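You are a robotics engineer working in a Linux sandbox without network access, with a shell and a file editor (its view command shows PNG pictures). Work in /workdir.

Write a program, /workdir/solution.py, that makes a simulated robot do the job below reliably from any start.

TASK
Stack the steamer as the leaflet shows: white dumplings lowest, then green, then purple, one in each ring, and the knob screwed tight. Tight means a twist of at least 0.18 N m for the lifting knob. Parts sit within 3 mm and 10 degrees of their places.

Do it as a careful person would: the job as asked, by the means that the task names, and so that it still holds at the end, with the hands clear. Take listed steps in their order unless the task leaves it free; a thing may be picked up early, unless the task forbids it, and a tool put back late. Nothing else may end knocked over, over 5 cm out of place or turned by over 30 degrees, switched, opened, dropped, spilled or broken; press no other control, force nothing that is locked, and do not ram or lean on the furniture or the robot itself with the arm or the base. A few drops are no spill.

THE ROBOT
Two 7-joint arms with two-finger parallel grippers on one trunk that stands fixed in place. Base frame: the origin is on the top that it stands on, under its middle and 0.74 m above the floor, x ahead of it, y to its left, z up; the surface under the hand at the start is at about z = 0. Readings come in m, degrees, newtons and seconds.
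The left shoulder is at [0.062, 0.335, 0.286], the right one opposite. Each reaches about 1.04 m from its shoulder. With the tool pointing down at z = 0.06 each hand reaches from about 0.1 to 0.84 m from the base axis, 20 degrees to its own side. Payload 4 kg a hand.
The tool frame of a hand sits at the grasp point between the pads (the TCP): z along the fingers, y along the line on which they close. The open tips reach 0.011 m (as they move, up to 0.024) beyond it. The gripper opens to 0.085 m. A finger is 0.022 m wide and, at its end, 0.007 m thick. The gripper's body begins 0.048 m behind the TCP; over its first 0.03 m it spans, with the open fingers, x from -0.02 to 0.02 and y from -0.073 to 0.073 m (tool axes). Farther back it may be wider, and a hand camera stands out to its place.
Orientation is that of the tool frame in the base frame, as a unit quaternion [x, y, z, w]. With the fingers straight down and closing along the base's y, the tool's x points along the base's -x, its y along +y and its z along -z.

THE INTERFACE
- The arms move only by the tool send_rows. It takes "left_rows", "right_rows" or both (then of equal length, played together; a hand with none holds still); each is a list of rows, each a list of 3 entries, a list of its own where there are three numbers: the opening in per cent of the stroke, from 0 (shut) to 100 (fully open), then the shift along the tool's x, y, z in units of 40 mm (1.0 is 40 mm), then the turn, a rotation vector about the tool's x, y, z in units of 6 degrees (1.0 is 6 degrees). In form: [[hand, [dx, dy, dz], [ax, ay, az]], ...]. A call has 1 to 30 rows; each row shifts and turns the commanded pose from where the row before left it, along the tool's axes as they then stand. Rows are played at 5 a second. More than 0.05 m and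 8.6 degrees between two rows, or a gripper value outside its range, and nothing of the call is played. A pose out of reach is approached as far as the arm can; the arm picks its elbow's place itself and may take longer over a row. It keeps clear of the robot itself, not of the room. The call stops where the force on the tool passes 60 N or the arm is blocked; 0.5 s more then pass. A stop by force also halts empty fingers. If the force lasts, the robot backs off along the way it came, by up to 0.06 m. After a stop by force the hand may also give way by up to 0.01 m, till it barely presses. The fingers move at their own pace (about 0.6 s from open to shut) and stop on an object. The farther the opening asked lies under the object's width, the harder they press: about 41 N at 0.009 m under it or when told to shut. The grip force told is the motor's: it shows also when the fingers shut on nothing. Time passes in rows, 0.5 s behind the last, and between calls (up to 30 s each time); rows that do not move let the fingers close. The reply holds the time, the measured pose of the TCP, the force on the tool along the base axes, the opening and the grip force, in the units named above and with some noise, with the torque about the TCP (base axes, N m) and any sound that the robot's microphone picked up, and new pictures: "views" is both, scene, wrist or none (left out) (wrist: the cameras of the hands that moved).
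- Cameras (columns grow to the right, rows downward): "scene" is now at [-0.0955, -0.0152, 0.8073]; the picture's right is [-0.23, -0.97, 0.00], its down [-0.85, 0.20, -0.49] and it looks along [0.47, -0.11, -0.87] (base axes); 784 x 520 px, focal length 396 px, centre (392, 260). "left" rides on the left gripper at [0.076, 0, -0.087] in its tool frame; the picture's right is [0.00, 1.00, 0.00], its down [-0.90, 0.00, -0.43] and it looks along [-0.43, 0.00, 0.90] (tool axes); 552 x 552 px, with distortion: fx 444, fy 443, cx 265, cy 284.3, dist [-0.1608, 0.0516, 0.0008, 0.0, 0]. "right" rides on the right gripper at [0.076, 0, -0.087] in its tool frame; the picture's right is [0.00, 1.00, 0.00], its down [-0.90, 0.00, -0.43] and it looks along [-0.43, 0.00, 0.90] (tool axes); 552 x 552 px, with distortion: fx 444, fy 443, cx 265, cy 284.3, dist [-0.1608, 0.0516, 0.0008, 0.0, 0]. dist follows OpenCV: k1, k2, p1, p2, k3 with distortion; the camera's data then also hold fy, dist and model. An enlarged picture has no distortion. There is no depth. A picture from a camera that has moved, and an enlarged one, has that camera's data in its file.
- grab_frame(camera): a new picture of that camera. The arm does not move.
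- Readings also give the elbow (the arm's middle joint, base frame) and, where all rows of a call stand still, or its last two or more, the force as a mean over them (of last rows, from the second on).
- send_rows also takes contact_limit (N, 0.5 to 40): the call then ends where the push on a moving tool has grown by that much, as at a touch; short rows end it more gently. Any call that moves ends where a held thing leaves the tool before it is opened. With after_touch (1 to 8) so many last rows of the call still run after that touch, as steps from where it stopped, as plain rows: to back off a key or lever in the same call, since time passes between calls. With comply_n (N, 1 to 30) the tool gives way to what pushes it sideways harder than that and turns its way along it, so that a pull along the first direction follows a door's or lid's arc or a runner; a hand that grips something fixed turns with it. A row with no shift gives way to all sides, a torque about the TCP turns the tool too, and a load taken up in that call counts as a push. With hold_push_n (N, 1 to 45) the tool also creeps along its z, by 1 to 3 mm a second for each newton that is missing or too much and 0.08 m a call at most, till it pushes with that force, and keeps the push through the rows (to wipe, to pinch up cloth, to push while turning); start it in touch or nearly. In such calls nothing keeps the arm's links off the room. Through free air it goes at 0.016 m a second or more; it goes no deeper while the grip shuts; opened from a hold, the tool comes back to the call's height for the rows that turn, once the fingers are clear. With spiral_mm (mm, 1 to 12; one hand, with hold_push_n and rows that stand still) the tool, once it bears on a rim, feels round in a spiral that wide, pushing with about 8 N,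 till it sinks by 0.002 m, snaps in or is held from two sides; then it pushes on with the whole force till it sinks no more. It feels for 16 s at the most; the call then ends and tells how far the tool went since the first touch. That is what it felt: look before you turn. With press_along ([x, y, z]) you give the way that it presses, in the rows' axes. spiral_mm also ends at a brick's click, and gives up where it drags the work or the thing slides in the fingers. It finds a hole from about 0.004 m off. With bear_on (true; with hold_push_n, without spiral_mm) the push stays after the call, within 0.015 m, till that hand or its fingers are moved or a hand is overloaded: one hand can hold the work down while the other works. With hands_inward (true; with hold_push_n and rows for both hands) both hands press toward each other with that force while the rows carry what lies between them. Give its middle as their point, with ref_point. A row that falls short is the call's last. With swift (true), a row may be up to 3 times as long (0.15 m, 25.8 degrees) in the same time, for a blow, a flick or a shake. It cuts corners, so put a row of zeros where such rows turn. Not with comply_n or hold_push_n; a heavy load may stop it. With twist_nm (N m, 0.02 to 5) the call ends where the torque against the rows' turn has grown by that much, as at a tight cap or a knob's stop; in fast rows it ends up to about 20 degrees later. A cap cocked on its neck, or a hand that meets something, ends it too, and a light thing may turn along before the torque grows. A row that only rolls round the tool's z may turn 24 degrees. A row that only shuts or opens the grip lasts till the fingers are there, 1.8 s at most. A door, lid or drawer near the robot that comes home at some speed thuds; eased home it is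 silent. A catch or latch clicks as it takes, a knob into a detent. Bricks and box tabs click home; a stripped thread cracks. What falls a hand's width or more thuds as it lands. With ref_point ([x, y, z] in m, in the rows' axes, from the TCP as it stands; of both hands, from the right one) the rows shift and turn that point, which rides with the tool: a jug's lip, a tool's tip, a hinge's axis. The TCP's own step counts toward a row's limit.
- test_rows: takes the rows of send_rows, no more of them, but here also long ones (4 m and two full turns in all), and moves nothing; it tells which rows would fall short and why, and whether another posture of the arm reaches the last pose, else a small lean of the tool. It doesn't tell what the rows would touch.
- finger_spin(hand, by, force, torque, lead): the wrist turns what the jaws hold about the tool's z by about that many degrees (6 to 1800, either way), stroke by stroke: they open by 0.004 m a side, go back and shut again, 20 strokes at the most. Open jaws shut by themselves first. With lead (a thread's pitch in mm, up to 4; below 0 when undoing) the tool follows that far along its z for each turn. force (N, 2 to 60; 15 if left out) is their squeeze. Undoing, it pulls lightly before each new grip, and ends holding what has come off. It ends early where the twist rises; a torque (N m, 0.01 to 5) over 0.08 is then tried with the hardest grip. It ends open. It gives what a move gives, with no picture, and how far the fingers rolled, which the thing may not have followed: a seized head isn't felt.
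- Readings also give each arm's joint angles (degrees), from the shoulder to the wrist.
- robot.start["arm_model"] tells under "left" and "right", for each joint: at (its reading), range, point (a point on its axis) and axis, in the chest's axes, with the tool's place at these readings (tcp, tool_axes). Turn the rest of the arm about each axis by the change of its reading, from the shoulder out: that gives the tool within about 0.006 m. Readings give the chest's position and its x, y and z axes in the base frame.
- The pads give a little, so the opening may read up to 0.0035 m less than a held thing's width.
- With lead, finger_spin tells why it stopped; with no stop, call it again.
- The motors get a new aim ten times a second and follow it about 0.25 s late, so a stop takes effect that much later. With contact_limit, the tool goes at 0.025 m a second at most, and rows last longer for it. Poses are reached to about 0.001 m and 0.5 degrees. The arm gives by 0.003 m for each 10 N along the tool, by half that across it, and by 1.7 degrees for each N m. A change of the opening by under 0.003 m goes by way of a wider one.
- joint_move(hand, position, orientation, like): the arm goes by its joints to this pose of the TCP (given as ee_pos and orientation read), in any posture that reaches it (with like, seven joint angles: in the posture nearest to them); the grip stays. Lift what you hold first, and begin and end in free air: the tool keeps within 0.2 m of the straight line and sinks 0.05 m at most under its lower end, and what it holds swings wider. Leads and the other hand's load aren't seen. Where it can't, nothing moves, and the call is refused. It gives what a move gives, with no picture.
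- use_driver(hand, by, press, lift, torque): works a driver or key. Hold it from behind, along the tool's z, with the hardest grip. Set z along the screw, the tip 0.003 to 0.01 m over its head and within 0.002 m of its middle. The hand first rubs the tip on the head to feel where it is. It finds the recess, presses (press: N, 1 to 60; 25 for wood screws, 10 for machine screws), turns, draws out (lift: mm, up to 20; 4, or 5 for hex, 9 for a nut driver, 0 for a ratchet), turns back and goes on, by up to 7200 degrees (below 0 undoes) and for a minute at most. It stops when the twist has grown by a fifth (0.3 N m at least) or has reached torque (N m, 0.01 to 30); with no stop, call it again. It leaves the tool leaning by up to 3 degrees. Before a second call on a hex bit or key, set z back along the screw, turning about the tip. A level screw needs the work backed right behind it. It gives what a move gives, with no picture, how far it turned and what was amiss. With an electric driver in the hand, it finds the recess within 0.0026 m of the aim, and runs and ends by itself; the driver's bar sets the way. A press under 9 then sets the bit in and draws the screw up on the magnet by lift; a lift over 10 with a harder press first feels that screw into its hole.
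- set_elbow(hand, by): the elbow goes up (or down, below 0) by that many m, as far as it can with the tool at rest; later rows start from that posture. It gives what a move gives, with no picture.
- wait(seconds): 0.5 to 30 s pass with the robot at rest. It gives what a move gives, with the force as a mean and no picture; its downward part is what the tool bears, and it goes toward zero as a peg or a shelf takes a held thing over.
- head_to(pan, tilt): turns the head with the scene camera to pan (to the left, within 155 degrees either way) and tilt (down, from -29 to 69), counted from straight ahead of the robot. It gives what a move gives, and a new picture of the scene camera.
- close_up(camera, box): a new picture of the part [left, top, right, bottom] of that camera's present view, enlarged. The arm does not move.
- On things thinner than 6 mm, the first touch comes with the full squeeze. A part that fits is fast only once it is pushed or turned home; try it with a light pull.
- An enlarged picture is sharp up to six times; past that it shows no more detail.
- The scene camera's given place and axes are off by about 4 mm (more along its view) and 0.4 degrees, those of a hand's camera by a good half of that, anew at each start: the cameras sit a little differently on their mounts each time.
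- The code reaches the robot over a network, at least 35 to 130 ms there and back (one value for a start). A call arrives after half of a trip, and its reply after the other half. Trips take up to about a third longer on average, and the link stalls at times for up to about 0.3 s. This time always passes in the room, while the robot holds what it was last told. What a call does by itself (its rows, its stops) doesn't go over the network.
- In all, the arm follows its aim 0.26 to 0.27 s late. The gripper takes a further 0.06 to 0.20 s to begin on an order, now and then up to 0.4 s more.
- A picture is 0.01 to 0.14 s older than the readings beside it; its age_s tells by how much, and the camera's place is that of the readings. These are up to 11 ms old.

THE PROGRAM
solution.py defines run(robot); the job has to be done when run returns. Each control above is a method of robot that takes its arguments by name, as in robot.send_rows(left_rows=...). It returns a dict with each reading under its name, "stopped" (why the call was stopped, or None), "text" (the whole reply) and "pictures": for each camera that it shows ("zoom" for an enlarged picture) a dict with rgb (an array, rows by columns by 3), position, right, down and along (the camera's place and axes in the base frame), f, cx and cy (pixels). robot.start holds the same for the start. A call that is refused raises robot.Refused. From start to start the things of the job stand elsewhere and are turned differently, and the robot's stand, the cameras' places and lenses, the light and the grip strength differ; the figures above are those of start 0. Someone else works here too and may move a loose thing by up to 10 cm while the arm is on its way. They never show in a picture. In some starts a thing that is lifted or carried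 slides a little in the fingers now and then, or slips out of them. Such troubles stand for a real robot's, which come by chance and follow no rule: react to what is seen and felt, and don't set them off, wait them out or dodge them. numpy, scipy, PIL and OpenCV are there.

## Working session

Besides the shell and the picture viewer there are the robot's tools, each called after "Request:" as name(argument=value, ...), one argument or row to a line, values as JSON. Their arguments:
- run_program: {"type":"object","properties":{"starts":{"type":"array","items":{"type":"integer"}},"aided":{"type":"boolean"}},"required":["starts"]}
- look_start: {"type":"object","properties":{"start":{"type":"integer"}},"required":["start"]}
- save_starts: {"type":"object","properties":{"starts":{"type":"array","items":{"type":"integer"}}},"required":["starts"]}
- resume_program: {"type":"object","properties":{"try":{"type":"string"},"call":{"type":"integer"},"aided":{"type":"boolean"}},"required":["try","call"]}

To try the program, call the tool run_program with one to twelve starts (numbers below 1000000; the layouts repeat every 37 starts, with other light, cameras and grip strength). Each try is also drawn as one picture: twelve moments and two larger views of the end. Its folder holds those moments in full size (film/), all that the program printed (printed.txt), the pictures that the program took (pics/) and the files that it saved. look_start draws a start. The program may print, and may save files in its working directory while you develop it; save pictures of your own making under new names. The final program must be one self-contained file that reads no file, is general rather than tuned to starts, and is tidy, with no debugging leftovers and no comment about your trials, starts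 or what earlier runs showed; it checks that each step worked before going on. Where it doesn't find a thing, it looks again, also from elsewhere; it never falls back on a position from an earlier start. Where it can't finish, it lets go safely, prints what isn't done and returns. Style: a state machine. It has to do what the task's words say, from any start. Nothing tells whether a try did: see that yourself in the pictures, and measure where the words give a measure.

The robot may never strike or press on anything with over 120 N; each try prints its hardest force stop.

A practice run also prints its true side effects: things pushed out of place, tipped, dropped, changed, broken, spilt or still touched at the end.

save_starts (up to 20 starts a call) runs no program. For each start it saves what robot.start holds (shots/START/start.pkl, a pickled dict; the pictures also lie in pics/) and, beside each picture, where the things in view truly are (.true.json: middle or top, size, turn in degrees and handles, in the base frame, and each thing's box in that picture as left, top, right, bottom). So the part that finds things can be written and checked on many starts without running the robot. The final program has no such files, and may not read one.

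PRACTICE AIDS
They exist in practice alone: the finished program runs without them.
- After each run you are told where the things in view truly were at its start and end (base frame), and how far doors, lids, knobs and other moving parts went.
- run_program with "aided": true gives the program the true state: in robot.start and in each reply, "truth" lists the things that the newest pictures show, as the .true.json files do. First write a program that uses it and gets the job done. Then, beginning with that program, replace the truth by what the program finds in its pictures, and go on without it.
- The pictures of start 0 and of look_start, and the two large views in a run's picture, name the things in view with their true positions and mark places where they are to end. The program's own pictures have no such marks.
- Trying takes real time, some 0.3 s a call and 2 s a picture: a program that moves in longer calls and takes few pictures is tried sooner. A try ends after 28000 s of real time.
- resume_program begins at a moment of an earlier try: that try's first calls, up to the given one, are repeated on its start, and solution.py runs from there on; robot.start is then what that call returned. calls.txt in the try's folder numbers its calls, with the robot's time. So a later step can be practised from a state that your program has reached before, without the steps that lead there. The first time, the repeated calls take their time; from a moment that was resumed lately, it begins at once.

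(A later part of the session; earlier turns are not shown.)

```bash
cd /workdir; cat src/2_view.py
```

```text
# ---------------------------------------------------------------- the cameras

def band(value, low, high, soft):
    """1 well inside the bounds, 0 well outside, and a ramp of width `soft` across each."""
    return np.clip(np.minimum(value - low, high - value) / soft + 0.5, 0, 1)


def lookup(image, pixels, outside=0.0):
    """The image's values at these (..., 2) pixel places."""
    flat = pixels.reshape(-1, 2).astype(np.float32)
    padded = np.resize(flat, (-(-len(flat) // 1024), 1024, 2))
    values = cv2.remap(image, padded, None, cv2.INTER_LINEAR, borderValue=outside)
    return values.reshape(-1, *image.shape[2:])[:len(flat)].reshape(*pixels.shape[:-1], *image.shape[2:])


class View:
    """A picture with its camera.

    `mount` corrects the camera's place (a shift and a rotation vector in its own axes),
    `tint` is the tone that the table's wood has in this camera.  `robot` (spheres as x, y, z,
    radius) and `blinds` (convex bodies, each as points) hide what lies behind them.
    """

    def __init__(self, picture, mount=np.zeros(6), tint=np.zeros(3), robot=(), blinds=()):
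        self.picture = picture
        self.size = np.array(picture["rgb"].shape[1::-1])
        axes = np.column_stack([picture["right"], picture["down"], picture["along"]])
        self.position = np.asarray(picture["position"], float) + axes @ mount[:3]
        self.axes = axes @ Rotation.from_rotvec(mount[3:]).as_matrix()
        self.focal = np.array([picture["f"], picture.get("fy", picture["f"])])
        self.centre = np.array([picture["cx"], picture["cy"]])
        self.lens = np.asarray(picture.get("dist", np.zeros(5)), float)
        self.tint = tint
        self.robot = robot
        self.blinds = blinds
        self.maps = {}

    def project(self, points):
        """The pixels of these points; far outside the picture for those it cannot show."""
        local = (points - self.position) @ self.axes
        depth = np.maximum(local[..., 2], 1e-6)
        x, y = np.clip(local[..., 0] / depth, -3, 3), np.clip(local[..., 1] / depth, -3, 3)
        if self.lens.any():
            k1, k2, p1, p2, k3 = self.lens
            r2 = np.minimum(x * x + y * y, 1.5)
            scale = 1 + r2 * (k1 + r2 * (k2 + r2 * k3))
            x, y = (x * scale + 2 * p1 * x * y + p2 * (r2 + 2 * x * x),
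                    y * scale + p1 * (r2 + 2 * y * y) + 2 * p2 * x * y)
        return np.stack([x, y], -1) * self.focal + self.centre

    def on_plane(self, pixels, point, normal=UP):
        """Where the rays through these pixels meet a plane."""
        flat = ((pixels - self.centre) / self.focal).reshape(-1, 1, 2)
        ideal = cv2.undistortPointsIter(flat, np.eye(3), self.lens, None, None, (3, 20, 1e-8))
        rays = np.column_stack([ideal[:, 0], np.ones(len(flat))]) @ self.axes.T
        return self.position + rays * ((point - self.position) @ normal / (rays @ normal))[:, None]

    def scale_at(self, point):
        """Pixels for each metre at that point."""
        return self.focal[0] / max((point - self.position) @ self.axes[:, 2], 0.02)

    def sample(self, image, points):
        return lookup(image, self.project(points))

    @cached_property
    def smooth(self):
        return cv2.GaussianBlur(self.picture["rgb"].astype(np.float32), (0, 0), 0.7)

    @cached_property
    def tone(self):
        """Logarithms of red to green, of blue to green and of the brightness, less the tint."""
        red, green, blue = cv2.split(self.smooth + 4)
        tone = np.log(np.dstack([red / green, blue / green, (red + green + blue) / 3]))
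        return (tone - self.tint).astype(np.float32)

    @cached_property
    def clear(self):
        """1 where neither the robot nor a blind hides the parts on the table."""
        mask = np.ones(self.size[::-1], np.float32)
        for *centre, radius in self.robot:
            radius += 0.0015 + 0.15 * radius
            offset = centre - self.position
            distance = np.linalg.norm(offset)
            if offset @ self.axes[:, 2] < 0.25 * distance or distance < 1.3 * radius:
                continue
            across = np.linalg.svd(offset[None])[2][1:]
            rim = heading(np.arange(0, 360, 22.5))[:, :2] @ across
            rim *= radius / np.sqrt(1 - (radius / distance) ** 2)
            rim = np.maximum(centre + rim, (-np.inf, -np.inf, TALLEST))
            cv2.fillConvexPoly(mask, cv2.convexHull(self.project(rim).astype(np.int32)), 0)
        for points in self.blinds:
            offsets = points - self.position
            points = points[offsets @ self.axes[:, 2] > 0.4 * np.linalg.norm(offsets, axis=1)]
            if len(points) > 3:
                cv2.fillConvexPoly(mask, cv2.convexHull(self.project(points).astype(np.int32)), 0)
        return mask

    def likeness(self, colour):
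        """How well each pixel fits a colour, from 0 to 1."""
        if colour not in self.maps:
            self.maps[colour] = likeness(self.tone, colour).astype(np.float32)
        return self.maps[colour]

    def relief(self, colour):
        """A map that falls by about 1 or more across the edge of a part of that colour."""
        if (colour, "relief") not in self.maps:
            self.maps[colour, "relief"] = relief(self.tone, colour).astype(np.float32)
        return self.maps[colour, "relief"]


def likeness(tone, colour):
    red, blue, light = np.moveaxis(tone, -1, 0)
    far = 9.0
    if colour == "wood":
        return band(red, -0.07, 0.14, 0.02) * band(blue, -0.22, 0.11, 0.02) * band(light, -0.6, far, 0.1)
    if colour == "green":
        return band(red, -far, -0.2, 0.15) * band(blue, -far, -0.17, 0.2)
    if colour == "purple":
        return band(red, 0.07, 0.5, 0.12) * band(blue, 0.4, far, 0.2)
    if colour == "red":
        return band(red, 0.42, far, 0.3) * band(light, -1.9, far, 0.2)
    if colour == "blue":
        return band(red, -far, -0.29, 0.06) * band(blue, 0.3, far, 0.06)
    if colour == "white":
        return band(red, -0.27, -0.04, 0.05) * band(blue, 0.03, 0.33, 0.06) * band(light, -0.6, far, 0.2)
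    grey = band(red, -0.29, -0.04, 0.05) * band(blue, 0.11, 0.42, 0.06)
    if colour == "steel":
        return grey * band(light, -0.5, far, 0.1)
    if colour == "slate":
        return np.maximum(grey * band(light, -far, -0.3, 0.1), band(light, -far, -1.0, 0.1))
    dark = band(light, -far, -0.85, 0.3) * band(red, -0.45, 0.25, 0.1)
    return np.maximum(dark, grey * band(light, -far, -0.5, 0.2))


def relief(tone, colour):
    red, blue, light = np.moveaxis(tone, -1, 0)
    if colour == "white":
        shade = np.minimum(light + 0.2, 0)
        return -np.sqrt(((red + 0.12) / 0.09) ** 2 + ((blue - 0.15) / 0.09) ** 2 + (shade / 0.35) ** 2)
    if colour == "black":
        return likeness(tone, colour) - light / 0.8
    if colour == "steel":
        return likeness(tone, colour)
    if colour == "bright":
        return light / 0.3
    return {"green": -red - blue, "purple": red + blue, "red": red}[colour] / 0.6


def level_grid(centre, half_size, step):
    """Points of a level square grid; rows run along x and columns along y."""
    ticks = np.arange(-half_size, half_size + step / 2, step)
    x, y = np.meshgrid(ticks, ticks, indexing="ij")
    return centre + np.stack([x, y, np.zeros_like(x)], -1)


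def wood_tint(view, points):
    """The tone of the table top: the commonest of the warm tones at these places."""
    tones = view.sample(view.tone, points)[view.sample(view.clear, points) > 0.99]
    warmth = tones[:, 0] - tones[:, 1]
    tint = np.median(tones[warmth >= np.percentile(warmth, 80)], 0)
    for _ in range(5):
        gaps = np.linalg.norm(tones[:, :2] - tint[:2], axis=1)
        tint = np.median(tones[gaps <= max(0.12, gaps.min())], 0)
    return view.tint + tint


def peaks(score, spacing, least):
    """The local maxima of a map that reach `least`, highest first, as (row, column)."""
    score = score.copy()
    found = []
    while score.max() >= least and len(found) < 40:
        row, column = np.unravel_index(np.argmax(score), score.shape)
        found.append((row, column))
        cv2.circle(score, (int(column), int(row)), int(spacing), -1, -1)
    return found


def disc_score(like, valid, inner, outer):
    """How much more a disc fits a colour than the band round it, over the valid cells."""
    reach = int(np.ceil(outer[1]))
    radius = np.hypot(*np.mgrid[-reach:reach + 1, -reach:reach + 1])
    means = []
    for kernel in (radius <= inner, (radius >= outer[0]) & (radius <= outer[1])):
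        kernel = (kernel / kernel.sum()).astype(np.float32)
        means.append(cv2.filter2D(like * valid, -1, kernel)
                     / np.maximum(cv2.filter2D(valid, -1, kernel), 0.4))
    return means[0] - means[1]


# -- round parts, by their outlines

def outline(view, kind, base, axis=UP, count=72):
    """Points on a part's outline as this camera sees it, and their outward normals in the picture."""
    across = np.linalg.svd(np.asarray(axis)[None])[2][1:]
    circle = heading(np.arange(0, 360, 7.5))[:, :2] @ across
    points = np.vstack([base + MM * (r * circle + h * axis) for r, h in kind.outline])
    pixels = view.project(points)
    hull = cv2.convexHull(pixels.astype(np.float32), returnPoints=False)[:, 0]
    hull = np.append(hull, hull[0])
    way = np.append(0, np.cumsum(np.linalg.norm(np.diff(pixels[hull], axis=0), axis=1)))
    stops = np.linspace(0, way[-1], count, endpoint=False)
    rim = np.column_stack([np.interp(stops, way, points[hull, k]) for k in range(3)])
    pixels = view.project(rim)
    along = np.roll(pixels, -1, 0) - np.roll(pixels, 1, 0)
    normals = along[:, ::-1] * [1, -1] / (np.linalg.norm(along, axis=1)[:, None] + 1e-9)
    return rim, normals * np.sign(np.sum(normals * (pixels - pixels.mean(0))))


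def edge_fit(view, colour, rim, normals, shifts, reach):
    """For each shift of an outline: the share of it that lies on an edge of that colour, and the
    share that is in view."""
    pixels = view.project(rim + shifts[:, None])
    inside, outside = pixels - reach * normals, pixels + reach * normals
    seen = lookup(view.clear, outside)
    edge = np.tanh(1.5 * np.maximum(lookup(view.relief(colour), inside) - lookup(view.relief(colour), outside), 0))
    in_view = seen.mean(1)
    return (edge * seen).mean(1) / np.maximum(in_view, 0.35), in_view


def fit_outline(view, kind, base, axis=UP, span=0.008, ways=np.eye(3)[:2]):
    """Slide a part along two directions till its outline fits the picture.

    Returns its base, the share of the outline that fits and the share that is in view.
    """
    scale = view.scale_at(base)
    while True:
        rim, normals = outline(view, kind, base, axis)
        shifts = level_grid(np.zeros(3), span, span / 6).reshape(-1, 3)[:, :2] @ ways
        reach = max(1.6, span / 6 * scale)
        score, in_view = edge_fit(view, kind.colour, rim, normals, shifts, reach)
        near_best = np.maximum(score - 0.97 * score.max(), 0) + 1e-12
        if span * scale < 3:
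            best = np.argmax(score)
            return base + near_best @ shifts / near_best.sum(), score[best], in_view[best]
        base = base + shifts[np.argmax(score)]
        span /= 3


def colour_shares(view, kind, base, axis=UP):
    """The shares of a part's visible face, and of a band round it, that have its colour."""
    rim, normals = outline(view, kind, base, axis, 36)
    pixels, scale = view.project(rim), view.scale_at(base)
    face = np.vstack([pixels.mean(0) + share * (pixels - pixels.mean(0)) for share in (0.3, 0.55, 0.8)])
    around = np.vstack([pixels + normals * (1.5 + gap * scale) for gap in (0.002, 0.005)])
    return [(lookup(view.likeness(kind.colour), where) * lookup(view.clear, where)).sum()
            / max(lookup(view.clear, where).sum(), 20) for where in (face, around)]


@dataclass
class Sighting:
    """Where a view puts a small part, and how well its outline and its face bear that out."""

    at: np.ndarray
    fit: float
    in_view: float
    face: float
    stands_out: bool


def fit_small(view, thing):
    """Fit a small part near its spot, standing or lying as it is thought to.

    An upright sleeve on dark ground is known by its bore, if the view is close enough to show that.
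    """
    kind = thing.kind
    offset, axis = kind.resting(thing.lean, thing.yaw)
    base, fit, in_view = fit_outline(view, kind, thing.at + offset, axis, span=0.009)
    stands_out = colour_shares(view, kind, base, axis)[1] < (fit - 0.62 if kind is SLEEVE else 0.35)
    if kind is SLEEVE and not thing.lean and (fit < 0.8 or not stands_out) and view.scale_at(base) > 1000:
        by_bore = fit_outline(view, BORE, thing.at, span=0.009)
        if by_bore[1] > max(fit + 0.1, 0.88):
            base, fit, in_view, stands_out = *by_bore, True
    return Sighting(base - offset, fit, in_view, colour_shares(view, kind, base, axis)[0], stands_out)


def how_it_rests(views, thing):
    """The spot, lean and yaw of a small part that fit these views best, and how well they fit."""
    options = []
    for lean, yaw in thing.kind.ways_to_rest(24):
        offset, axis = thing.kind.resting(lean, yaw)
        bases, fits, _ = zip(*(fit_outline(view, thing.kind, thing.at + offset, axis) for view in views))
        spot = np.average(bases, 0, np.add(fits, 1e-6)) - offset
        options.append((spot, lean, yaw, np.mean(fits) + 0.03 * (lean == 0)))
    return max(options, key=lambda option: option[-1])


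def likely_places(view, room, kind, centre, half_size):
    """Where a square of the table shows a patch like a small part's, or like a sleeve's bore."""
    step = 0.002
    cues = [(view.likeness(kind.colour), 0.015, 0.85 * kind.radius, kind.radius + np.array([0.008, 0.016]))]
    if kind is SLEEVE:
        cues.append((view.relief("black"), TRAY_FLOOR + SLEEVE.height, 0.0045, np.array([0.0075, 0.01])))
    places = []
    for image, height, inner, outer in cues:
        grid = level_grid(np.array([*centre[:2], height]), half_size, step)
        pixels = view.project(grid)
        score = disc_score(lookup(image, pixels), lookup(view.clear, pixels), inner / step, outer / step)
        score *= room.on_table(grid) * (lookup(view.likeness(kind.colour), pixels) > 0.5)
        places += [grid[cell] for cell in peaks(score, 1.6 * kind.radius / step, 0.3)]
    return places


def find_small(view, bench, kind, centre, half_size):
    """The parts of a small kind that show in a square of the table, the clearest first.

    They are taken to stand upright unless one of that kind has been dropped.
    """
    dropped, found = kind in bench.dropped, []
    for place, (lean, yaw) in product(likely_places(view, bench.room, kind, centre, half_size),
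                                      kind.ways_to_rest(12) if dropped else [(0, 0.0)]):
        thing = Thing(kind, bench.spot_under(place), yaw, lean, doubtful=dropped)
        seen = fit_small(view, thing)
        # Dark edges and the robot's own fingers can pass for half a sleeve.
        if (seen.fit > (0.7 if lean else 0.5) and seen.face > 0.65 and seen.stands_out
                and seen.in_view > (0.8 if kind is SLEEVE else 0.45)):
            thing.at = seen.at
            found.append((seen.fit * seen.face * min(seen.in_view + 0.2, 1), thing))
    things = []
    for _, thing in sorted(found, key=lambda entry: -entry[0]):
        if all(apart(thing.at, other.at) > 1.6 * kind.radius for other in things):
            things.append(thing)
    return things


# -- plates, by their steam holes

def find_dots(view, centre, half_size):
    """The pixels of the small dark dots on a level steel face round `centre`."""
    step = 0.0004
    grid = level_grid(centre, half_size, step)
    pixels = view.project(grid)
    grey = lookup(view.smooth.mean(2), pixels)
    kernel = cv2.getStructuringElement(cv2.MORPH_ELLIPSE, (13, 13))
    around = cv2.morphologyEx(grey, cv2.MORPH_CLOSE, kernel)
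    depth = (around - grey) / (around + 10)
    mask = (depth > np.maximum(0.55 * cv2.dilate(depth, kernel), 0.12)) & (around > 45)
    count, _, stats, middles = cv2.connectedComponentsWithStats(mask.astype(np.uint8))
    width, height, area = stats[1:, 2:].T
    round_dot = ((area >= 10) & (np.maximum(width, height) <= 12)
                 & (np.maximum(width, height) <= 1.8 * np.minimum(width, height))
                 & (area > 0.55 * width * height))
    middles = middles[1:][round_dot]
    if not len(middles):
        return np.zeros((0, 2))
    return view.project(lookup(grid.astype(np.float32), middles).astype(float))


def holes_shown(view, ring, yaw):
    """The share of a ring's steam holes that show; a dumpling in the ring covers them all."""
    dots, grey = ring + RING_DOTS @ about_z(yaw).T, view.smooth.mean(2)
    around = np.sort(view.sample(grey, dots[:, None] + 0.0026 * heading(np.arange(0, 360, 60))))[:, 1]
    return np.mean((around - view.sample(grey, dots)) / (around + 10) > 0.04)


def plate_axes(yaw, lean):
    """A plate's axes for its yaw and a small lean (a level rotation vector in radians)."""
    return Rotation.from_rotvec([*lean, 0]).as_matrix() @ about_z(yaw)


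@dataclass
class PlateFit:
    at: np.ndarray
    yaw: float
    axes: np.ndarray
    dots: np.ndarray        # the matched dots, in the plate's own axes
    pixels: np.ndarray

    @property
    def lean(self):
        return np.degrees(np.arccos(min(self.axes[2, 2], 1)))


def match_dots(view, pixels, at, axes, within):
    """Pairs of a plate's dots and the pixels that lie on them."""
    local = (view.on_plane(pixels, at + PLATE_SKIN * axes[:, 2], axes[:, 2]) - at) @ axes
    gaps = apart(local[:, None], PLATE_DOTS[None])
    paired = gaps.min(1) < within
    return PLATE_DOTS[gaps.argmin(1)[paired]], pixels[paired]


def vote_plate(view, pixels, near, span, lean):
    """The base and yaw of a plate with this lean that explain the most dots."""
    axes = plate_axes(0, lean)
    local = ((view.on_plane(pixels, near + PLATE_SKIN * axes[:, 2], axes[:, 2]) - near) @ axes)[:, :2]
    cell = 0.001
    cells = 2 * int(span / cell) + 1
    best = (0, near, 0.0)
    for yaw in np.arange(0, 90, 1.5):
        middles = (local[:, None] - (PLATE_DOTS @ about_z(yaw).T)[None, :, :2]).reshape(-1, 2)
        index = np.round(middles / cell).astype(int) + cells // 2
        index = index[((index >= 0) & (index < cells)).all(1)]
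        votes = np.bincount(index @ [cells, 1], minlength=cells * cells).reshape(cells, cells)
        votes = cv2.GaussianBlur(votes.astype(np.float32), (3, 3), 0.9)
        if votes.max() > best[0]:
            middle = (np.array(np.unravel_index(np.argmax(votes), votes.shape)) - cells // 2) * cell
            best = (votes.max(), near + axes[:, :2] @ middle, yaw)
    return best


def find_plate(view, near, span, free=False, leans=((0.0, 0.0),), least=22):
    """Find a plate whose base is within `span` of `near`.

    It is taken as level and at that height unless `free`.  `leans` are the leans to start from.
    """
    pixels = find_dots(view, near + PLATE_SKIN * UP, span + PLATE.radius)
    if len(pixels) < least:
        return None
    (_, at, yaw), lean = max(((vote_plate(view, pixels, near, span, lean), lean) for lean in leans),
                             key=lambda entry: entry[0][0])
    values = np.array([*at, np.radians(yaw), *lean])
    loose = [0, 1, 2, 3, 4, 5] if free else [0, 1, 3]

    def pose(some):
        values[loose] = some
        return values[:3].copy(), plate_axes(np.degrees(values[3]), values[4:])

    def misses(some):
        at, axes = pose(some)
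        return (view.project(at + dots @ axes.T) - seen).ravel()

    for within in (0.0018, 0.0015, 0.001):
        dots, seen = match_dots(view, pixels, *pose(values[loose]), within)
        if len(dots) < least:
            return None
        pose(least_squares(misses, values[loose], loss="soft_l1", x_scale=0.01).x)
    at, axes = pose(values[loose])
    return PlateFit(at, np.degrees(values[3]), axes, dots, seen)


def calibrate_mount(sightings, height):
    """A hand camera's mount from several (view, PlateFit) of one plate that lies level at that height.

    Returns the mount and the worst miss, counted in the arm's usual errors.
    """
    def misses(mount):
        places, turns = [], []
        for view, fit in sightings:
            mounted = View(view.picture, mount)
            turn = mounted.axes @ view.axes.T
            axes = turn @ fit.axes
            places.append(mounted.position + turn @ (fit.at - view.position))
            turns.append([*axes[:2, 2], np.radians(wrap(bearing(axes[:, 0]) - sightings[0][1].yaw, 90))])
        places = places - np.append(np.mean(places, 0)[:2], height)
        turns = turns - np.mean(turns, 0) * UP
        return np.concatenate([places.ravel() / 0.0004, turns.ravel() / 0.0026, mount[:3] / 0.0025, mount[3:] / 0.004])

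    result = least_squares(misses, np.zeros(6), x_scale=0.001)
    return result.x, np.abs(result.fun[:-6]).max()


def align_mount(sightings):
    """The scene camera's mount from (picture, pixel, true place) of a few things.

    One of them may have been moved since its picture, so each is also left out in turn.
    """
    def misses(mount, trusted):
        gaps = [View(picture, mount).on_plane(pixel, place)[0, :2] - place[:2]
                for picture, pixel, place in trusted]
        left_out = [4.0 * (len(sightings) - len(trusted))]
        return np.concatenate([np.ravel(gaps) / 0.0007, mount[:3] / 0.008, mount[3:] / 0.008, left_out])

    fits = [least_squares(misses, np.zeros(6), x_scale=0.001, args=(sightings[:k] + sightings[k + 1:],))
            for k in range(len(sightings) + 1)]
    return min(fits, key=lambda fit: fit.cost).x


# -- the rod, by its square section seen from above

def fit_rod(view, near):
    """The rod's middle and the yaw of its faces, and how clearly they show."""
    side = np.linspace(-0.42, 0.42, 12) * ROD_SIDE
    light = view.tone[..., 2].copy()
    centre, yaw, span, turn = np.array([*near[:2], ROD_SHOULDER]), 45.0, 0.003, 45.0
    for _ in range(3):
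        shifts = level_grid(np.zeros(3), span, span / 8).reshape(-1, 1, 3)
        reach = max(span / 8, 0.00015)
        options = []
        for angle in yaw + np.linspace(-turn, turn, 19):
            normals = np.repeat(heading(angle + np.arange(0, 360, 90)), len(side), 0)
            rim = centre + normals * ROD_SIDE / 2 + np.cross(UP, normals) * np.tile(side, 4)[:, None]
            step = (view.sample(light, rim + shifts + reach * normals)
                    - view.sample(light, rim + shifts - reach * normals))
            score = (np.abs(step) / (np.abs(step) + 0.3)).mean(1)
            options.append((score.max(), angle, centre + shifts[np.argmax(score), 0]))
        score, yaw, centre = max(options, key=lambda entry: entry[0])
        span, turn = span / 4, turn / 5
    return centre * [1, 1, 0], yaw, score
```

```bash
cd /workdir; cat src/4_arm.py src/5_plan.py
```

```text
# ---------------------------------------------------------------- the arms

STROKE = 0.085
PAD_HALF_WIDTH = 0.011
CAMERA_PLACE = np.array([0.0757, 0.0, -0.0873])
CAMERA_LEAN = 25.5          # at this tilt a hand's camera looks straight down


def tool_axes(poses):
    """The tool's axes, as columns, for (..., 5) poses."""
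    ahead, tilt = heading(poses[..., 3]), np.radians(poses[..., 4:5])
    x = np.cos(tilt) * ahead + np.sin(tilt) * UP
    z = np.sin(tilt) * ahead - np.cos(tilt) * UP
    return np.stack([x, np.cross(z, x), z], -1)


def pose_of(position, axes):
    return np.array([*position, bearing(np.cross(UP, axes[:, 1])),
                     np.degrees(np.arctan2(axes[2, 0], -axes[2, 2]))])


def pose_with(point_in_tool, point, azimuth, tilt):
    """The poses at that azimuth and tilt that bring a point of the tool to `point`."""
    azimuth, tilt = np.broadcast_arrays(azimuth, tilt)
    poses = np.zeros((*azimuth.shape, 5))
    poses[..., 3], poses[..., 4] = azimuth, tilt
    poses[..., :3] = point - (tool_axes(poses) @ point_in_tool[..., None])[..., 0]
    return poses


def shifted(poses, shift):
    poses = np.array(poses, float)
    poses[..., :3] += shift
    return poses


def at_height(poses, height):
    poses = np.array(poses, float)
    poses[..., 2] = height
    return poses


def tip_reach(opening):
    """How far the fingertips stand beyond the TCP at this opening."""
    return 0.0243 - 0.057 + np.sqrt(0.057 ** 2 - (opening / 2 - 0.006) ** 2)


def hand_spheres(opening):
    """The hand as spheres (x, y, z, radius) in the tool's axes; the fingers come first."""
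    inner, tip = opening / 2 / MM, tip_reach(opening) / MM
    finger = [(x, inner + 3.5, tip - 3.5, 3.7) for x in (-7.5, 0, 7.5)]
    finger += [(x, inner + 7, tip - back, 7.5) for x in (-4.5, 4.5) for back in (12, 22, 32)]
    links = [(x, y, z, r) for x in (-7, 7) for y, z, r in
             ((inner + 12, tip - 42, 12), (inner + 21, tip - 52, 12), (inner / 2 + 37, -52, 13),
              (inner / 4 + 48, -70, 13), (48, -86, 13), (inner / 2 + 15, -48, 12))]
    links += [(0, 20, -68, 22), (0, 22, -92, 23), (55, 26, -149, 25)]
    middle = [(0, 0, -112, 41), (-40, 0, -93, 16), (-40, 0, -109, 16), (82, 0, -98, 21),
              (55, 0, -116, 16), (55, 0, -149, 24), (0, 0, -150, 45), (0, 0, -195, 46),
              (0, 0, -245, 48), (0, 0, -305, 57)]
    mirrored = [(x, side * y, z, r) for x, y, z, r in finger + links for side in (-1, 1)]
    return np.array(mirrored + middle) * MM


FINGER_SPHERES = 18


def placed_spheres(spheres, position, axes):
    centres = position[..., None, :] + spheres[:, :3] @ np.swapaxes(axes, -1, -2)
    return np.concatenate([centres, np.broadcast_to(spheres[:, 3:], (*centres.shape[:-1], 1))], -1)


def chain(start, end, radii):
    """Spheres of these radii, evenly spaced between two points."""
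    share = np.linspace(0, 1, len(radii))[:, None]
    centres = start[..., None, :] * (1 - share) + end[..., None, :] * share
    return np.concatenate([centres, np.broadcast_to(np.array(radii)[:, None], (*centres.shape[:-1], 1))], -1)


# The trunk: its foot, the bracket on it, the pole and the head.
TRUNK = np.vstack([
    [(0, 0, 0, 0.054), (0, 0, 0.025, 0.054), (0, 0, 0.062, 0.044), (-0.12, 0, 0.82, 0.09)],
    *(chain(np.array([-0.02, y, 0.095]), np.array([0.056, y, 0.095]), [0.016] * 5) for y in (-0.013, 0.013)),
    chain(np.array([-0.01, 0, 0.11]), np.array([-0.16, 0, 0.74]), [0.022] * 24)])


class Arm:
    """The kinematics of one arm, for many postures at once.  Joint angles are in radians."""

    UPPER_SPHERES = 9

    def __init__(self, start, name):
        model = start["arm_model"][name]
        origin, chest = np.array(start["chest position"]), np.array(start["chest axes"])
        self.name = name
        self.zero, self.limits = np.radians(model["at"]), np.radians(model["range"])
        self.points = origin + np.array(model["point"]) @ chest
        self.axes = np.array(model["axis"]) @ chest
        self.axes /= np.linalg.norm(self.axes, axis=1)[:, None]
        self.cross = np.cross(np.eye(3)[None], self.axes[:, None])
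        self.tcp = origin + np.array(model["tcp"]) @ chest
        self.tool = Rotation.from_matrix((np.array(model["tool_axes"]) @ chest).T).as_matrix()
        self.foot = self.points[0] * [1, 1, 0]
        self.pillar = chain(self.foot, self.foot + self.points[1, 2] * UP, [0.05] * 8 + [0.056, 0.06, 0.06])

    def forward(self, joints):
        """The TCP, the tool's axes, and each joint's point and axis."""
        turn, shift = np.broadcast_to(np.eye(3), (len(joints), 3, 3)), np.zeros((len(joints), 3))
        points, axes = [], []
        for point, axis, cross, angle in zip(self.points, self.axes, self.cross, (joints - self.zero).T):
            points.append(turn @ point + shift)
            axes.append(turn @ axis)
            turn = turn @ (np.eye(3) + np.sin(angle)[:, None, None] * cross
                           + (1 - np.cos(angle))[:, None, None] * (cross @ cross))
            shift = points[-1] - turn @ point
        return turn @ self.tcp + shift, turn @ self.tool, np.stack(points, 1), np.stack(axes, 1)

    def follow(self, joints, poses):
        """The postures (n, m, 7) in which the arm passes through (n, m, 5) poses with the least
        motion of its joints, their joint points, and whether each way is reached throughout."""
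        postures, places, reached = [], [], np.ones(len(joints), bool)
        for pose in np.swapaxes(poses, 0, 1):
            goal = tool_axes(pose)
            for rounds_left in (2, 1, 0):
                tcp, tool, points, axes = self.forward(joints)
                turn = np.cross(np.swapaxes(tool, 1, 2), np.swapaxes(goal, 1, 2)).sum(1) / 2
                error = np.hstack([pose[:, :3] - tcp, 0.3 * turn])
                jacobian = np.concatenate([np.cross(axes, tcp[:, None] - points), 0.3 * axes], 2)
                square = np.swapaxes(jacobian, 1, 2) @ jacobian + 2e-5 * np.eye(6)
                step = (jacobian @ np.linalg.solve(square, error[..., None]))[..., 0]
                joints = joints + step / np.maximum(np.abs(step).max(1) / 0.5, 1)[:, None]
            reached &= np.linalg.norm(error, axis=1) < 0.003
            postures.append(joints)
            places.append(points)
        return np.stack(postures, 1), np.stack(places, 1), reached

    def margin(self, joints):
        """How far the nearest joint is from the end of its range, in degrees.

        The last of the elbow's range gives little reach, and counts for less.
        """
        down = (joints - self.limits[:, 0]) * [1, 1, 1, 0.4, 1, 1, 1]
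        return np.degrees(np.minimum(down, self.limits[:, 1] - joints).min(-1))

    def link_spheres(self, points):
        """The upper arm (first) and the forearm as spheres."""
        upper = chain(points[..., 1, :], points[..., 3, :], [0.056] * 8 + [0.064])
        fore = chain(points[..., 3, :], points[..., 5, :], [0.05] * 7)[..., 1:-1, :]
        return np.concatenate([upper, fore], -2)

    def spheres(self, joints, opening):
        """The whole arm in one posture, without its pillar."""
        tcp, tool, points, _ = self.forward(joints[None])
        return np.vstack([placed_spheres(hand_spheres(opening), tcp[0], tool[0]), self.link_spheres(points[0])])

    def rest_posture(self, outward):
        """The arm folded high above its pillar, turned outward by that many degrees."""
        swing = outward * np.sign(self.foot[1]) * np.sign(self.axes[0, 2])
        return np.radians([swing, -20, 0, 96, 0, 104, 0])

    def ready_posture(self):
        """The arm high and leaning forward, so that reaching out need not spin its shoulder round."""
        return self.rest_posture(-10) + np.radians([0, 32, 0, -18, 0, -14, 0])

    def pose_at(self, joints):
        return pose_of(*(part[0] for part in self.forward(joints[None])[:2]))


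# ---------------------------------------------------------------- the planner

TRAVEL_HEIGHT = 0.25        # of the TCP, clear of the rod
OVER_ROD = ROD_TOP + 0.025  # of a carried part's base
AZIMUTHS = np.arange(0.0, 360.0, 15.0)


@dataclass
class Obstacles:
    balls: np.ndarray = ()      # x, y, z, radius
    drums: np.ndarray = ()      # x, y, radius, bottom, top
    boxes: list = ()

    def gap(self, spheres):
        """The least distance from each set of (n, ..., 4) spheres to any obstacle."""
        flat = spheres.reshape(-1, 4).astype(np.float32)
        gap = np.ones(len(flat), np.float32)
        low, high = flat[:, :3].min(0) - 0.12, flat[:, :3].max(0) + 0.12
        x, y, z = np.ascontiguousarray(flat[:, :3].T)
        for *centre, radius in np.asarray(self.balls, np.float32):
            if (centre > low - radius).all() and (centre < high + radius).all():
                distance = np.sqrt((x - centre[0]) ** 2 + (y - centre[1]) ** 2 + (z - centre[2]) ** 2)
                np.minimum(gap, distance - radius, out=gap)
        for cx, cy, radius, bottom, top in np.asarray(self.drums, np.float32):
            out, over = np.hypot(x - cx, y - cy) - radius, np.maximum(z - top, bottom - z)
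            distance = np.hypot(np.maximum(out, 0), np.maximum(over, 0)) + np.minimum(np.maximum(out, over), 0)
            np.minimum(gap, distance, out=gap)
        for box in self.boxes:
            np.minimum(gap, box.distance(flat[:, :3]), out=gap)
        return (gap - flat[:, 3]).reshape(len(spheres), -1).min(1)


def shortfall(gap, least, wanted):
    """What a gap costs: nothing from `wanted` up, 1 at `least`, and no way below that."""
    return np.where(gap < least, np.inf, np.maximum((wanted - gap) / (wanted - least), 0) ** 2)


@dataclass
class Leg:
    """A stretch of a route, for each of n candidates.

    `near` ones are slow and may pass close.  `parts` stands in for the planner's own.
    """

    poses: np.ndarray
    opening: float
    near: bool
    load: np.ndarray = field(default_factory=lambda: np.zeros((0, 4)))
    parts: Obstacles = None


@dataclass
class Route:
    cost: float
    legs: list              # each leg's poses, as (m, 5)
    joints: np.ndarray      # the posture at its end
    choice: int             # which goal it leads to


def straight(start, end, steps):
    share = np.linspace(0, 1, steps + 1)[1:, None]
    return start[..., None, :] * (1 - share) + end[..., None, :] * share


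def swung(start, end, steps, pivot):
    """Like `straight`, but round the upright line through `pivot`."""
    poses = straight(start, end, steps)
    polar = [np.stack([bearing(pose[:, :3] - pivot), apart(pose, pivot)], -1) for pose in (start, end)]
    angle, radius = np.moveaxis(straight(*polar, steps), -1, 0)
    poses[..., :2] = (pivot + radius[..., None] * heading(angle))[..., :2]
    return poses


def route_length(start, poses):
    """The way through (..., m, 5) poses from `start`, in full rows, as it adds up."""
    steps = np.diff(poses, axis=-2, prepend=np.broadcast_to(start, poses[..., :1, :].shape))
    return np.cumsum(np.maximum(np.linalg.norm(steps[..., :3], axis=-1) / 0.04,
                                np.linalg.norm(steps[..., 3:], axis=-1) / 8), -1)


class Planner:
    """Finds clear routes for one arm among things that stand still."""

    def __init__(self, arm, room, parts, robot):
        self.arm = arm
        self.parts = parts
        self.rims = Obstacles(boxes=room.rims())
        self.fixed = Obstacles(balls=robot, boxes=room.furniture())
        self.pillar = Obstacles(balls=arm.pillar)

    def hand_cost(self, leg, rows):
        poses = leg.poses[rows]
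        spheres = placed_spheres(np.vstack([hand_spheres(leg.opening), leg.load]),
                                 poses[..., :3], tool_axes(poses))
        fixed = np.minimum(self.fixed.gap(spheres), self.pillar.gap(spheres))
        parts = (leg.parts or self.parts).gap(spheres)
        if not leg.near:
            return 3 * shortfall(fixed, 0.012, 0.05) + 3 * shortfall(parts, 0.012, 0.035)
        body = spheres[..., FINGER_SPHERES:len(spheres[0, 0]) - len(leg.load), :]
        over_table = (body[..., 2] - body[..., 3]).min((1, 2))
        return (6 * shortfall(fixed, 0.003, 0.035) + 8 * shortfall(parts, 0.0, 0.012)
                + 8 * shortfall(self.rims.gap(spheres[:, -2:]), -0.002, 0.006)
                + shortfall(over_table, 0.012, 0.02))

    def arm_gap(self, points):
        links = self.arm.link_spheres(points)
        moving, fore = links[..., 1:, :], links[..., Arm.UPPER_SPHERES:, :]
        return np.minimum.reduce([self.fixed.gap(moving), self.parts.gap(moving), self.pillar.gap(fore)])

    def arm_cost(self, poses, points, least):
        upper = self.arm.link_spheres(points)[..., 1:Arm.UPPER_SPHERES, :]
        hand = placed_spheres(hand_spheres(0.06)[FINGER_SPHERES::2], poses[..., :3], tool_axes(poses))
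        own = (np.linalg.norm(hand[..., :, None, :3] - upper[..., None, :, :3], axis=-1)
               - hand[..., :, None, 3] - upper[..., None, :, 3]).min((1, 2, 3))
        return 6 * shortfall(self.arm_gap(points), least, 0.05) + 3 * shortfall(own, 0.01, 0.04)

    def routes(self, joints, start, goals, heights, opening, then=lambda goals: [],
               load=np.zeros((0, 4)), extra=0.0, keep=1):
        """The best clear routes from `start` to one of the `goals`, at most one to each goal.

        A route rises to one of `heights` if it starts lower, crosses, comes down on the goal, and
        goes on by the legs that `then` makes from the goals.  `extra` is each goal's own cost.
        """
        tail = then(goals)
        everyone = np.arange(len(goals))
        own_cost = extra + sum((self.hand_cost(leg, everyone) for leg in tail), np.zeros(len(goals)))
        choice, turn, height, curved = (np.array(column) for column in zip(*product(
            everyone, (-360, 0, 360), heights, (False, True))))
        ends = goals[choice]
        ends[:, 3] = start[3] + wrap(ends[:, 3] - start[3]) + turn
        usable = np.isfinite(own_cost[choice]) & (np.abs(ends[:, 3] - start[3]) < 340)
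        choice, ends, height, curved = choice[usable], ends[usable], height[usable], curved[usable]
        if not len(choice):
            return []

        starts = np.tile(start, (len(ends), 1))
        up, over = (at_height(poses, np.maximum(height, poses[:, 2])) for poses in (starts, ends))
        crossing = np.where(curved[:, None, None], swung(up, over, 18, self.arm.foot), straight(up, over, 18))
        head = [Leg(straight(starts, up, 4), opening, True), Leg(crossing, opening, False, load),
                Leg(straight(over, ends, 4), opening, True)]
        legs = head + then(ends)
        poses = np.concatenate([leg.poses for leg in legs], 1)

        postures, points, reached = self.arm.follow(np.tile(joints, (len(ends), 1)), poses)
        least = min(6, self.arm.margin(joints) - 1)
        cost = (own_cost[choice] + 0.03 * route_length(start, poses)[:, -1] + np.where(reached, 0, np.inf)
                + 4 * shortfall(self.arm.margin(postures).min(1), least, 22))

        # A hand or arm that is already too close to something must still be able to leave.
        least = min(0.012, self.arm_gap(self.arm.forward(joints[None])[2])[0] - 0.003)
        stuck = np.isinf(self.hand_cost(Leg(start[None, None], opening, True), [0])[0])
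        found, order = {}, np.argsort(cost)
        order = order[np.isfinite(cost[order])]
        for first in range(0, len(order), 12):
            rows = order[first:first + 12]
            if len(found) >= keep and sorted(r.cost for r in found.values())[keep - 1] < cost[rows[0]] + 0.3:
                break
            total = cost[rows] + self.arm_cost(poses[rows], points[rows], least)
            total += sum(self.hand_cost(leg, rows) for leg in head[int(stuck):])
            for row, value in zip(rows, total):
                if value < (found[choice[row]].cost if choice[row] in found else np.inf):
                    found[choice[row]] = Route(value, [leg.poses[row] for leg in legs],
                                               postures[row, -1], choice[row])
        return sorted(found.values(), key=lambda route: route.cost)[:keep]

    def lifts(self, joints, start):
        """Poses straight over `start`, for when there is no route; those that keep the arm clear come first."""
        ends = np.array([at_height(start, max(start[2], height)) * [1, 1, 1, 1, lean]
                         for height in (0.33, TRAVEL_HEIGHT) for lean in (1, 0.5, 0)])
        _, points, reached = self.arm.follow(np.tile(joints, (len(ends), 1)), straight(start, ends, 6))
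        return ends[np.argsort(-np.minimum(self.arm_gap(points), 0.015) - 0.01 * reached, kind="stable")]


@dataclass
class Hold:
    """How a part lies in a hand: its base in the tool's axes, the tilt of the hand at which it is
    upright, and how far the hand's azimuth is ahead of its yaw."""

    kind: Kind
    base: np.ndarray
    tilt: float
    turn: float = 0.0

    def poses(self, place, azimuth):
        """The hand's poses that stand the part on `place`."""
        return pose_with(self.base, place, azimuth, self.tilt)

    def place(self, pose):
        return pose[:3] + tool_axes(pose) @ self.base

    def load(self):
        """The part as spheres in the tool's axes."""
        level = level_in_tool(self.tilt)
        if self.kind is not PLATE:
            return np.array([[*(self.base + 0.014 * UP @ level), 0.018]])
        rim = (0.064 * heading(np.arange(0, 360, 20)) + 0.008 * UP) @ level
        return np.column_stack([self.base + rim, np.full(len(rim), 0.009)])

    def righted(self, lean, swing):
        """The hold for setting down a part that lay at `lean`, once the hand has tilted on by `swing`."""
        waist = self.base + self.kind.waist_height(lean) * UP @ level_in_tool(self.tilt)
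        base = waist - self.kind.waist_height(lean - abs(swing)) * UP @ level_in_tool(self.tilt + swing)
        return Hold(self.kind, base, self.tilt + swing, self.turn)


def level_in_tool(tilt):
    """Ahead, left and up, as rows in the axes of a tool with that tilt."""
    return tool_axes(np.array([0, 0, 0, 0, tilt]))


def usual_hold(kind, tilt, lean=0.0, turn=0.0):
    """The hold with the pads' low corner just over the ground and the part's middle well between them."""
    tip = tip_reach(kind.width)
    if lean:
        height, angle = kind.waist_height(lean), np.radians(tilt)
        depth = min((height - 0.0025 - PAD_HALF_WIDTH * abs(np.sin(angle))) / np.cos(angle), 0.009)
        return Hold(kind, np.array([0, 0, tip - depth]) - height * UP @ level_in_tool(tilt), tilt, turn)
    side = 1 if tilt <= 0 else -1
    corner = np.array([side * PAD_HALF_WIDTH, 0, tip])
    past_middle = side * PAD_HALF_WIDTH * (1 - abs(tilt) / 50) + (0.003 if kind is PLATE else 0)
    return Hold(kind, corner - np.array([past_middle, 0, kind.foot]) @ level_in_tool(tilt), tilt, turn)


def ways_to_grip(thing, aside):
    """Grips on a part as rows of azimuth, tilt, swing and cost.

    The swing is the change of tilt that rights a fallen part; a dumpling rolls up the last of
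    the way by itself.  Without a swing, such a part is only moved to where there is more room.
    """
    if thing.lean:
        swing = min(thing.lean, 100)
        ends = thing.yaw + np.array([0, 180] if thing.kind.both_ends_alike else [0])
        righting = [(end + back + off, middle - sign * swing / 2, sign * swing, 0.2 * abs(off))
                    for end, (back, sign), middle, off in product(ends, ((0, 1), (180, -1)), (3, 9), (-12, 0, 12))]
        moving = [(thing.yaw + back + off, tilt, 0, 25 + 0.2 * abs(off))
                  for back, tilt, off in product((0, 180), (0, -25, 30), (-25, 0, 25))]
        return np.array(righting + moving)
    tilts = (0, -20, 20, -40, 45) if aside else thing.kind.tilts
    sides = [(azimuth, 0.0) for azimuth in AZIMUTHS]
    if thing.kind is PLATE:
        sides = [(thing.yaw + between + off, 0.05 * abs(off))
                 for between in range(45, 360, 90) for off in (-12, 0, 12)]
    return np.array([(azimuth, tilt, 0, cost + 0.02 * abs(tilt - tilts[0]))
                     for tilt in tilts for azimuth, cost in sides])


def hover_over(grips):
    """Where the hand looks at a part before it goes down to these grip poses."""
    return shifted(grips, 0.045 * UP - 0.05 * tool_axes(grips)[..., 2])


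def descent(kind, hovers):
    """The legs from the hover poses down to the grip, and the shutting of the fingers."""
    grips = shifted(hovers, 0.05 * tool_axes(hovers)[..., 2] - 0.045 * UP)
    above = shifted(grips, 0.03 * UP)
    return [Leg(straight(hovers, above, 2), kind.gap, True), Leg(straight(above, grips, 3), kind.gap, True),
            Leg(grips[:, None], kind.width, True)]


def withdrawal(poses):
    """Where the hand goes after letting go: up, or back from the rod if it leans towards it."""
    back = np.where(poses[..., 4:5] > 30, 0.06, 0.0)
    return shifted(poses, (0.065 - back / 2) * UP - back * heading(poses[..., 3]))


def looking_at(point, azimuth, tilt, distance):
    """The poses from which a hand's camera has `point` in the middle of its picture."""
    return pose_with(sight_line(distance)[-1, :3], point, azimuth, tilt)


def sight_line(distance):
    """Small spheres along a hand camera's line of sight, in the tool's axes."""
    along = np.array([-np.sin(np.radians(CAMERA_LEAN)), 0, np.cos(np.radians(CAMERA_LEAN))])
    return chain(CAMERA_PLACE + 0.1 * along, CAMERA_PLACE + distance * along, [0.012] * 12)
```

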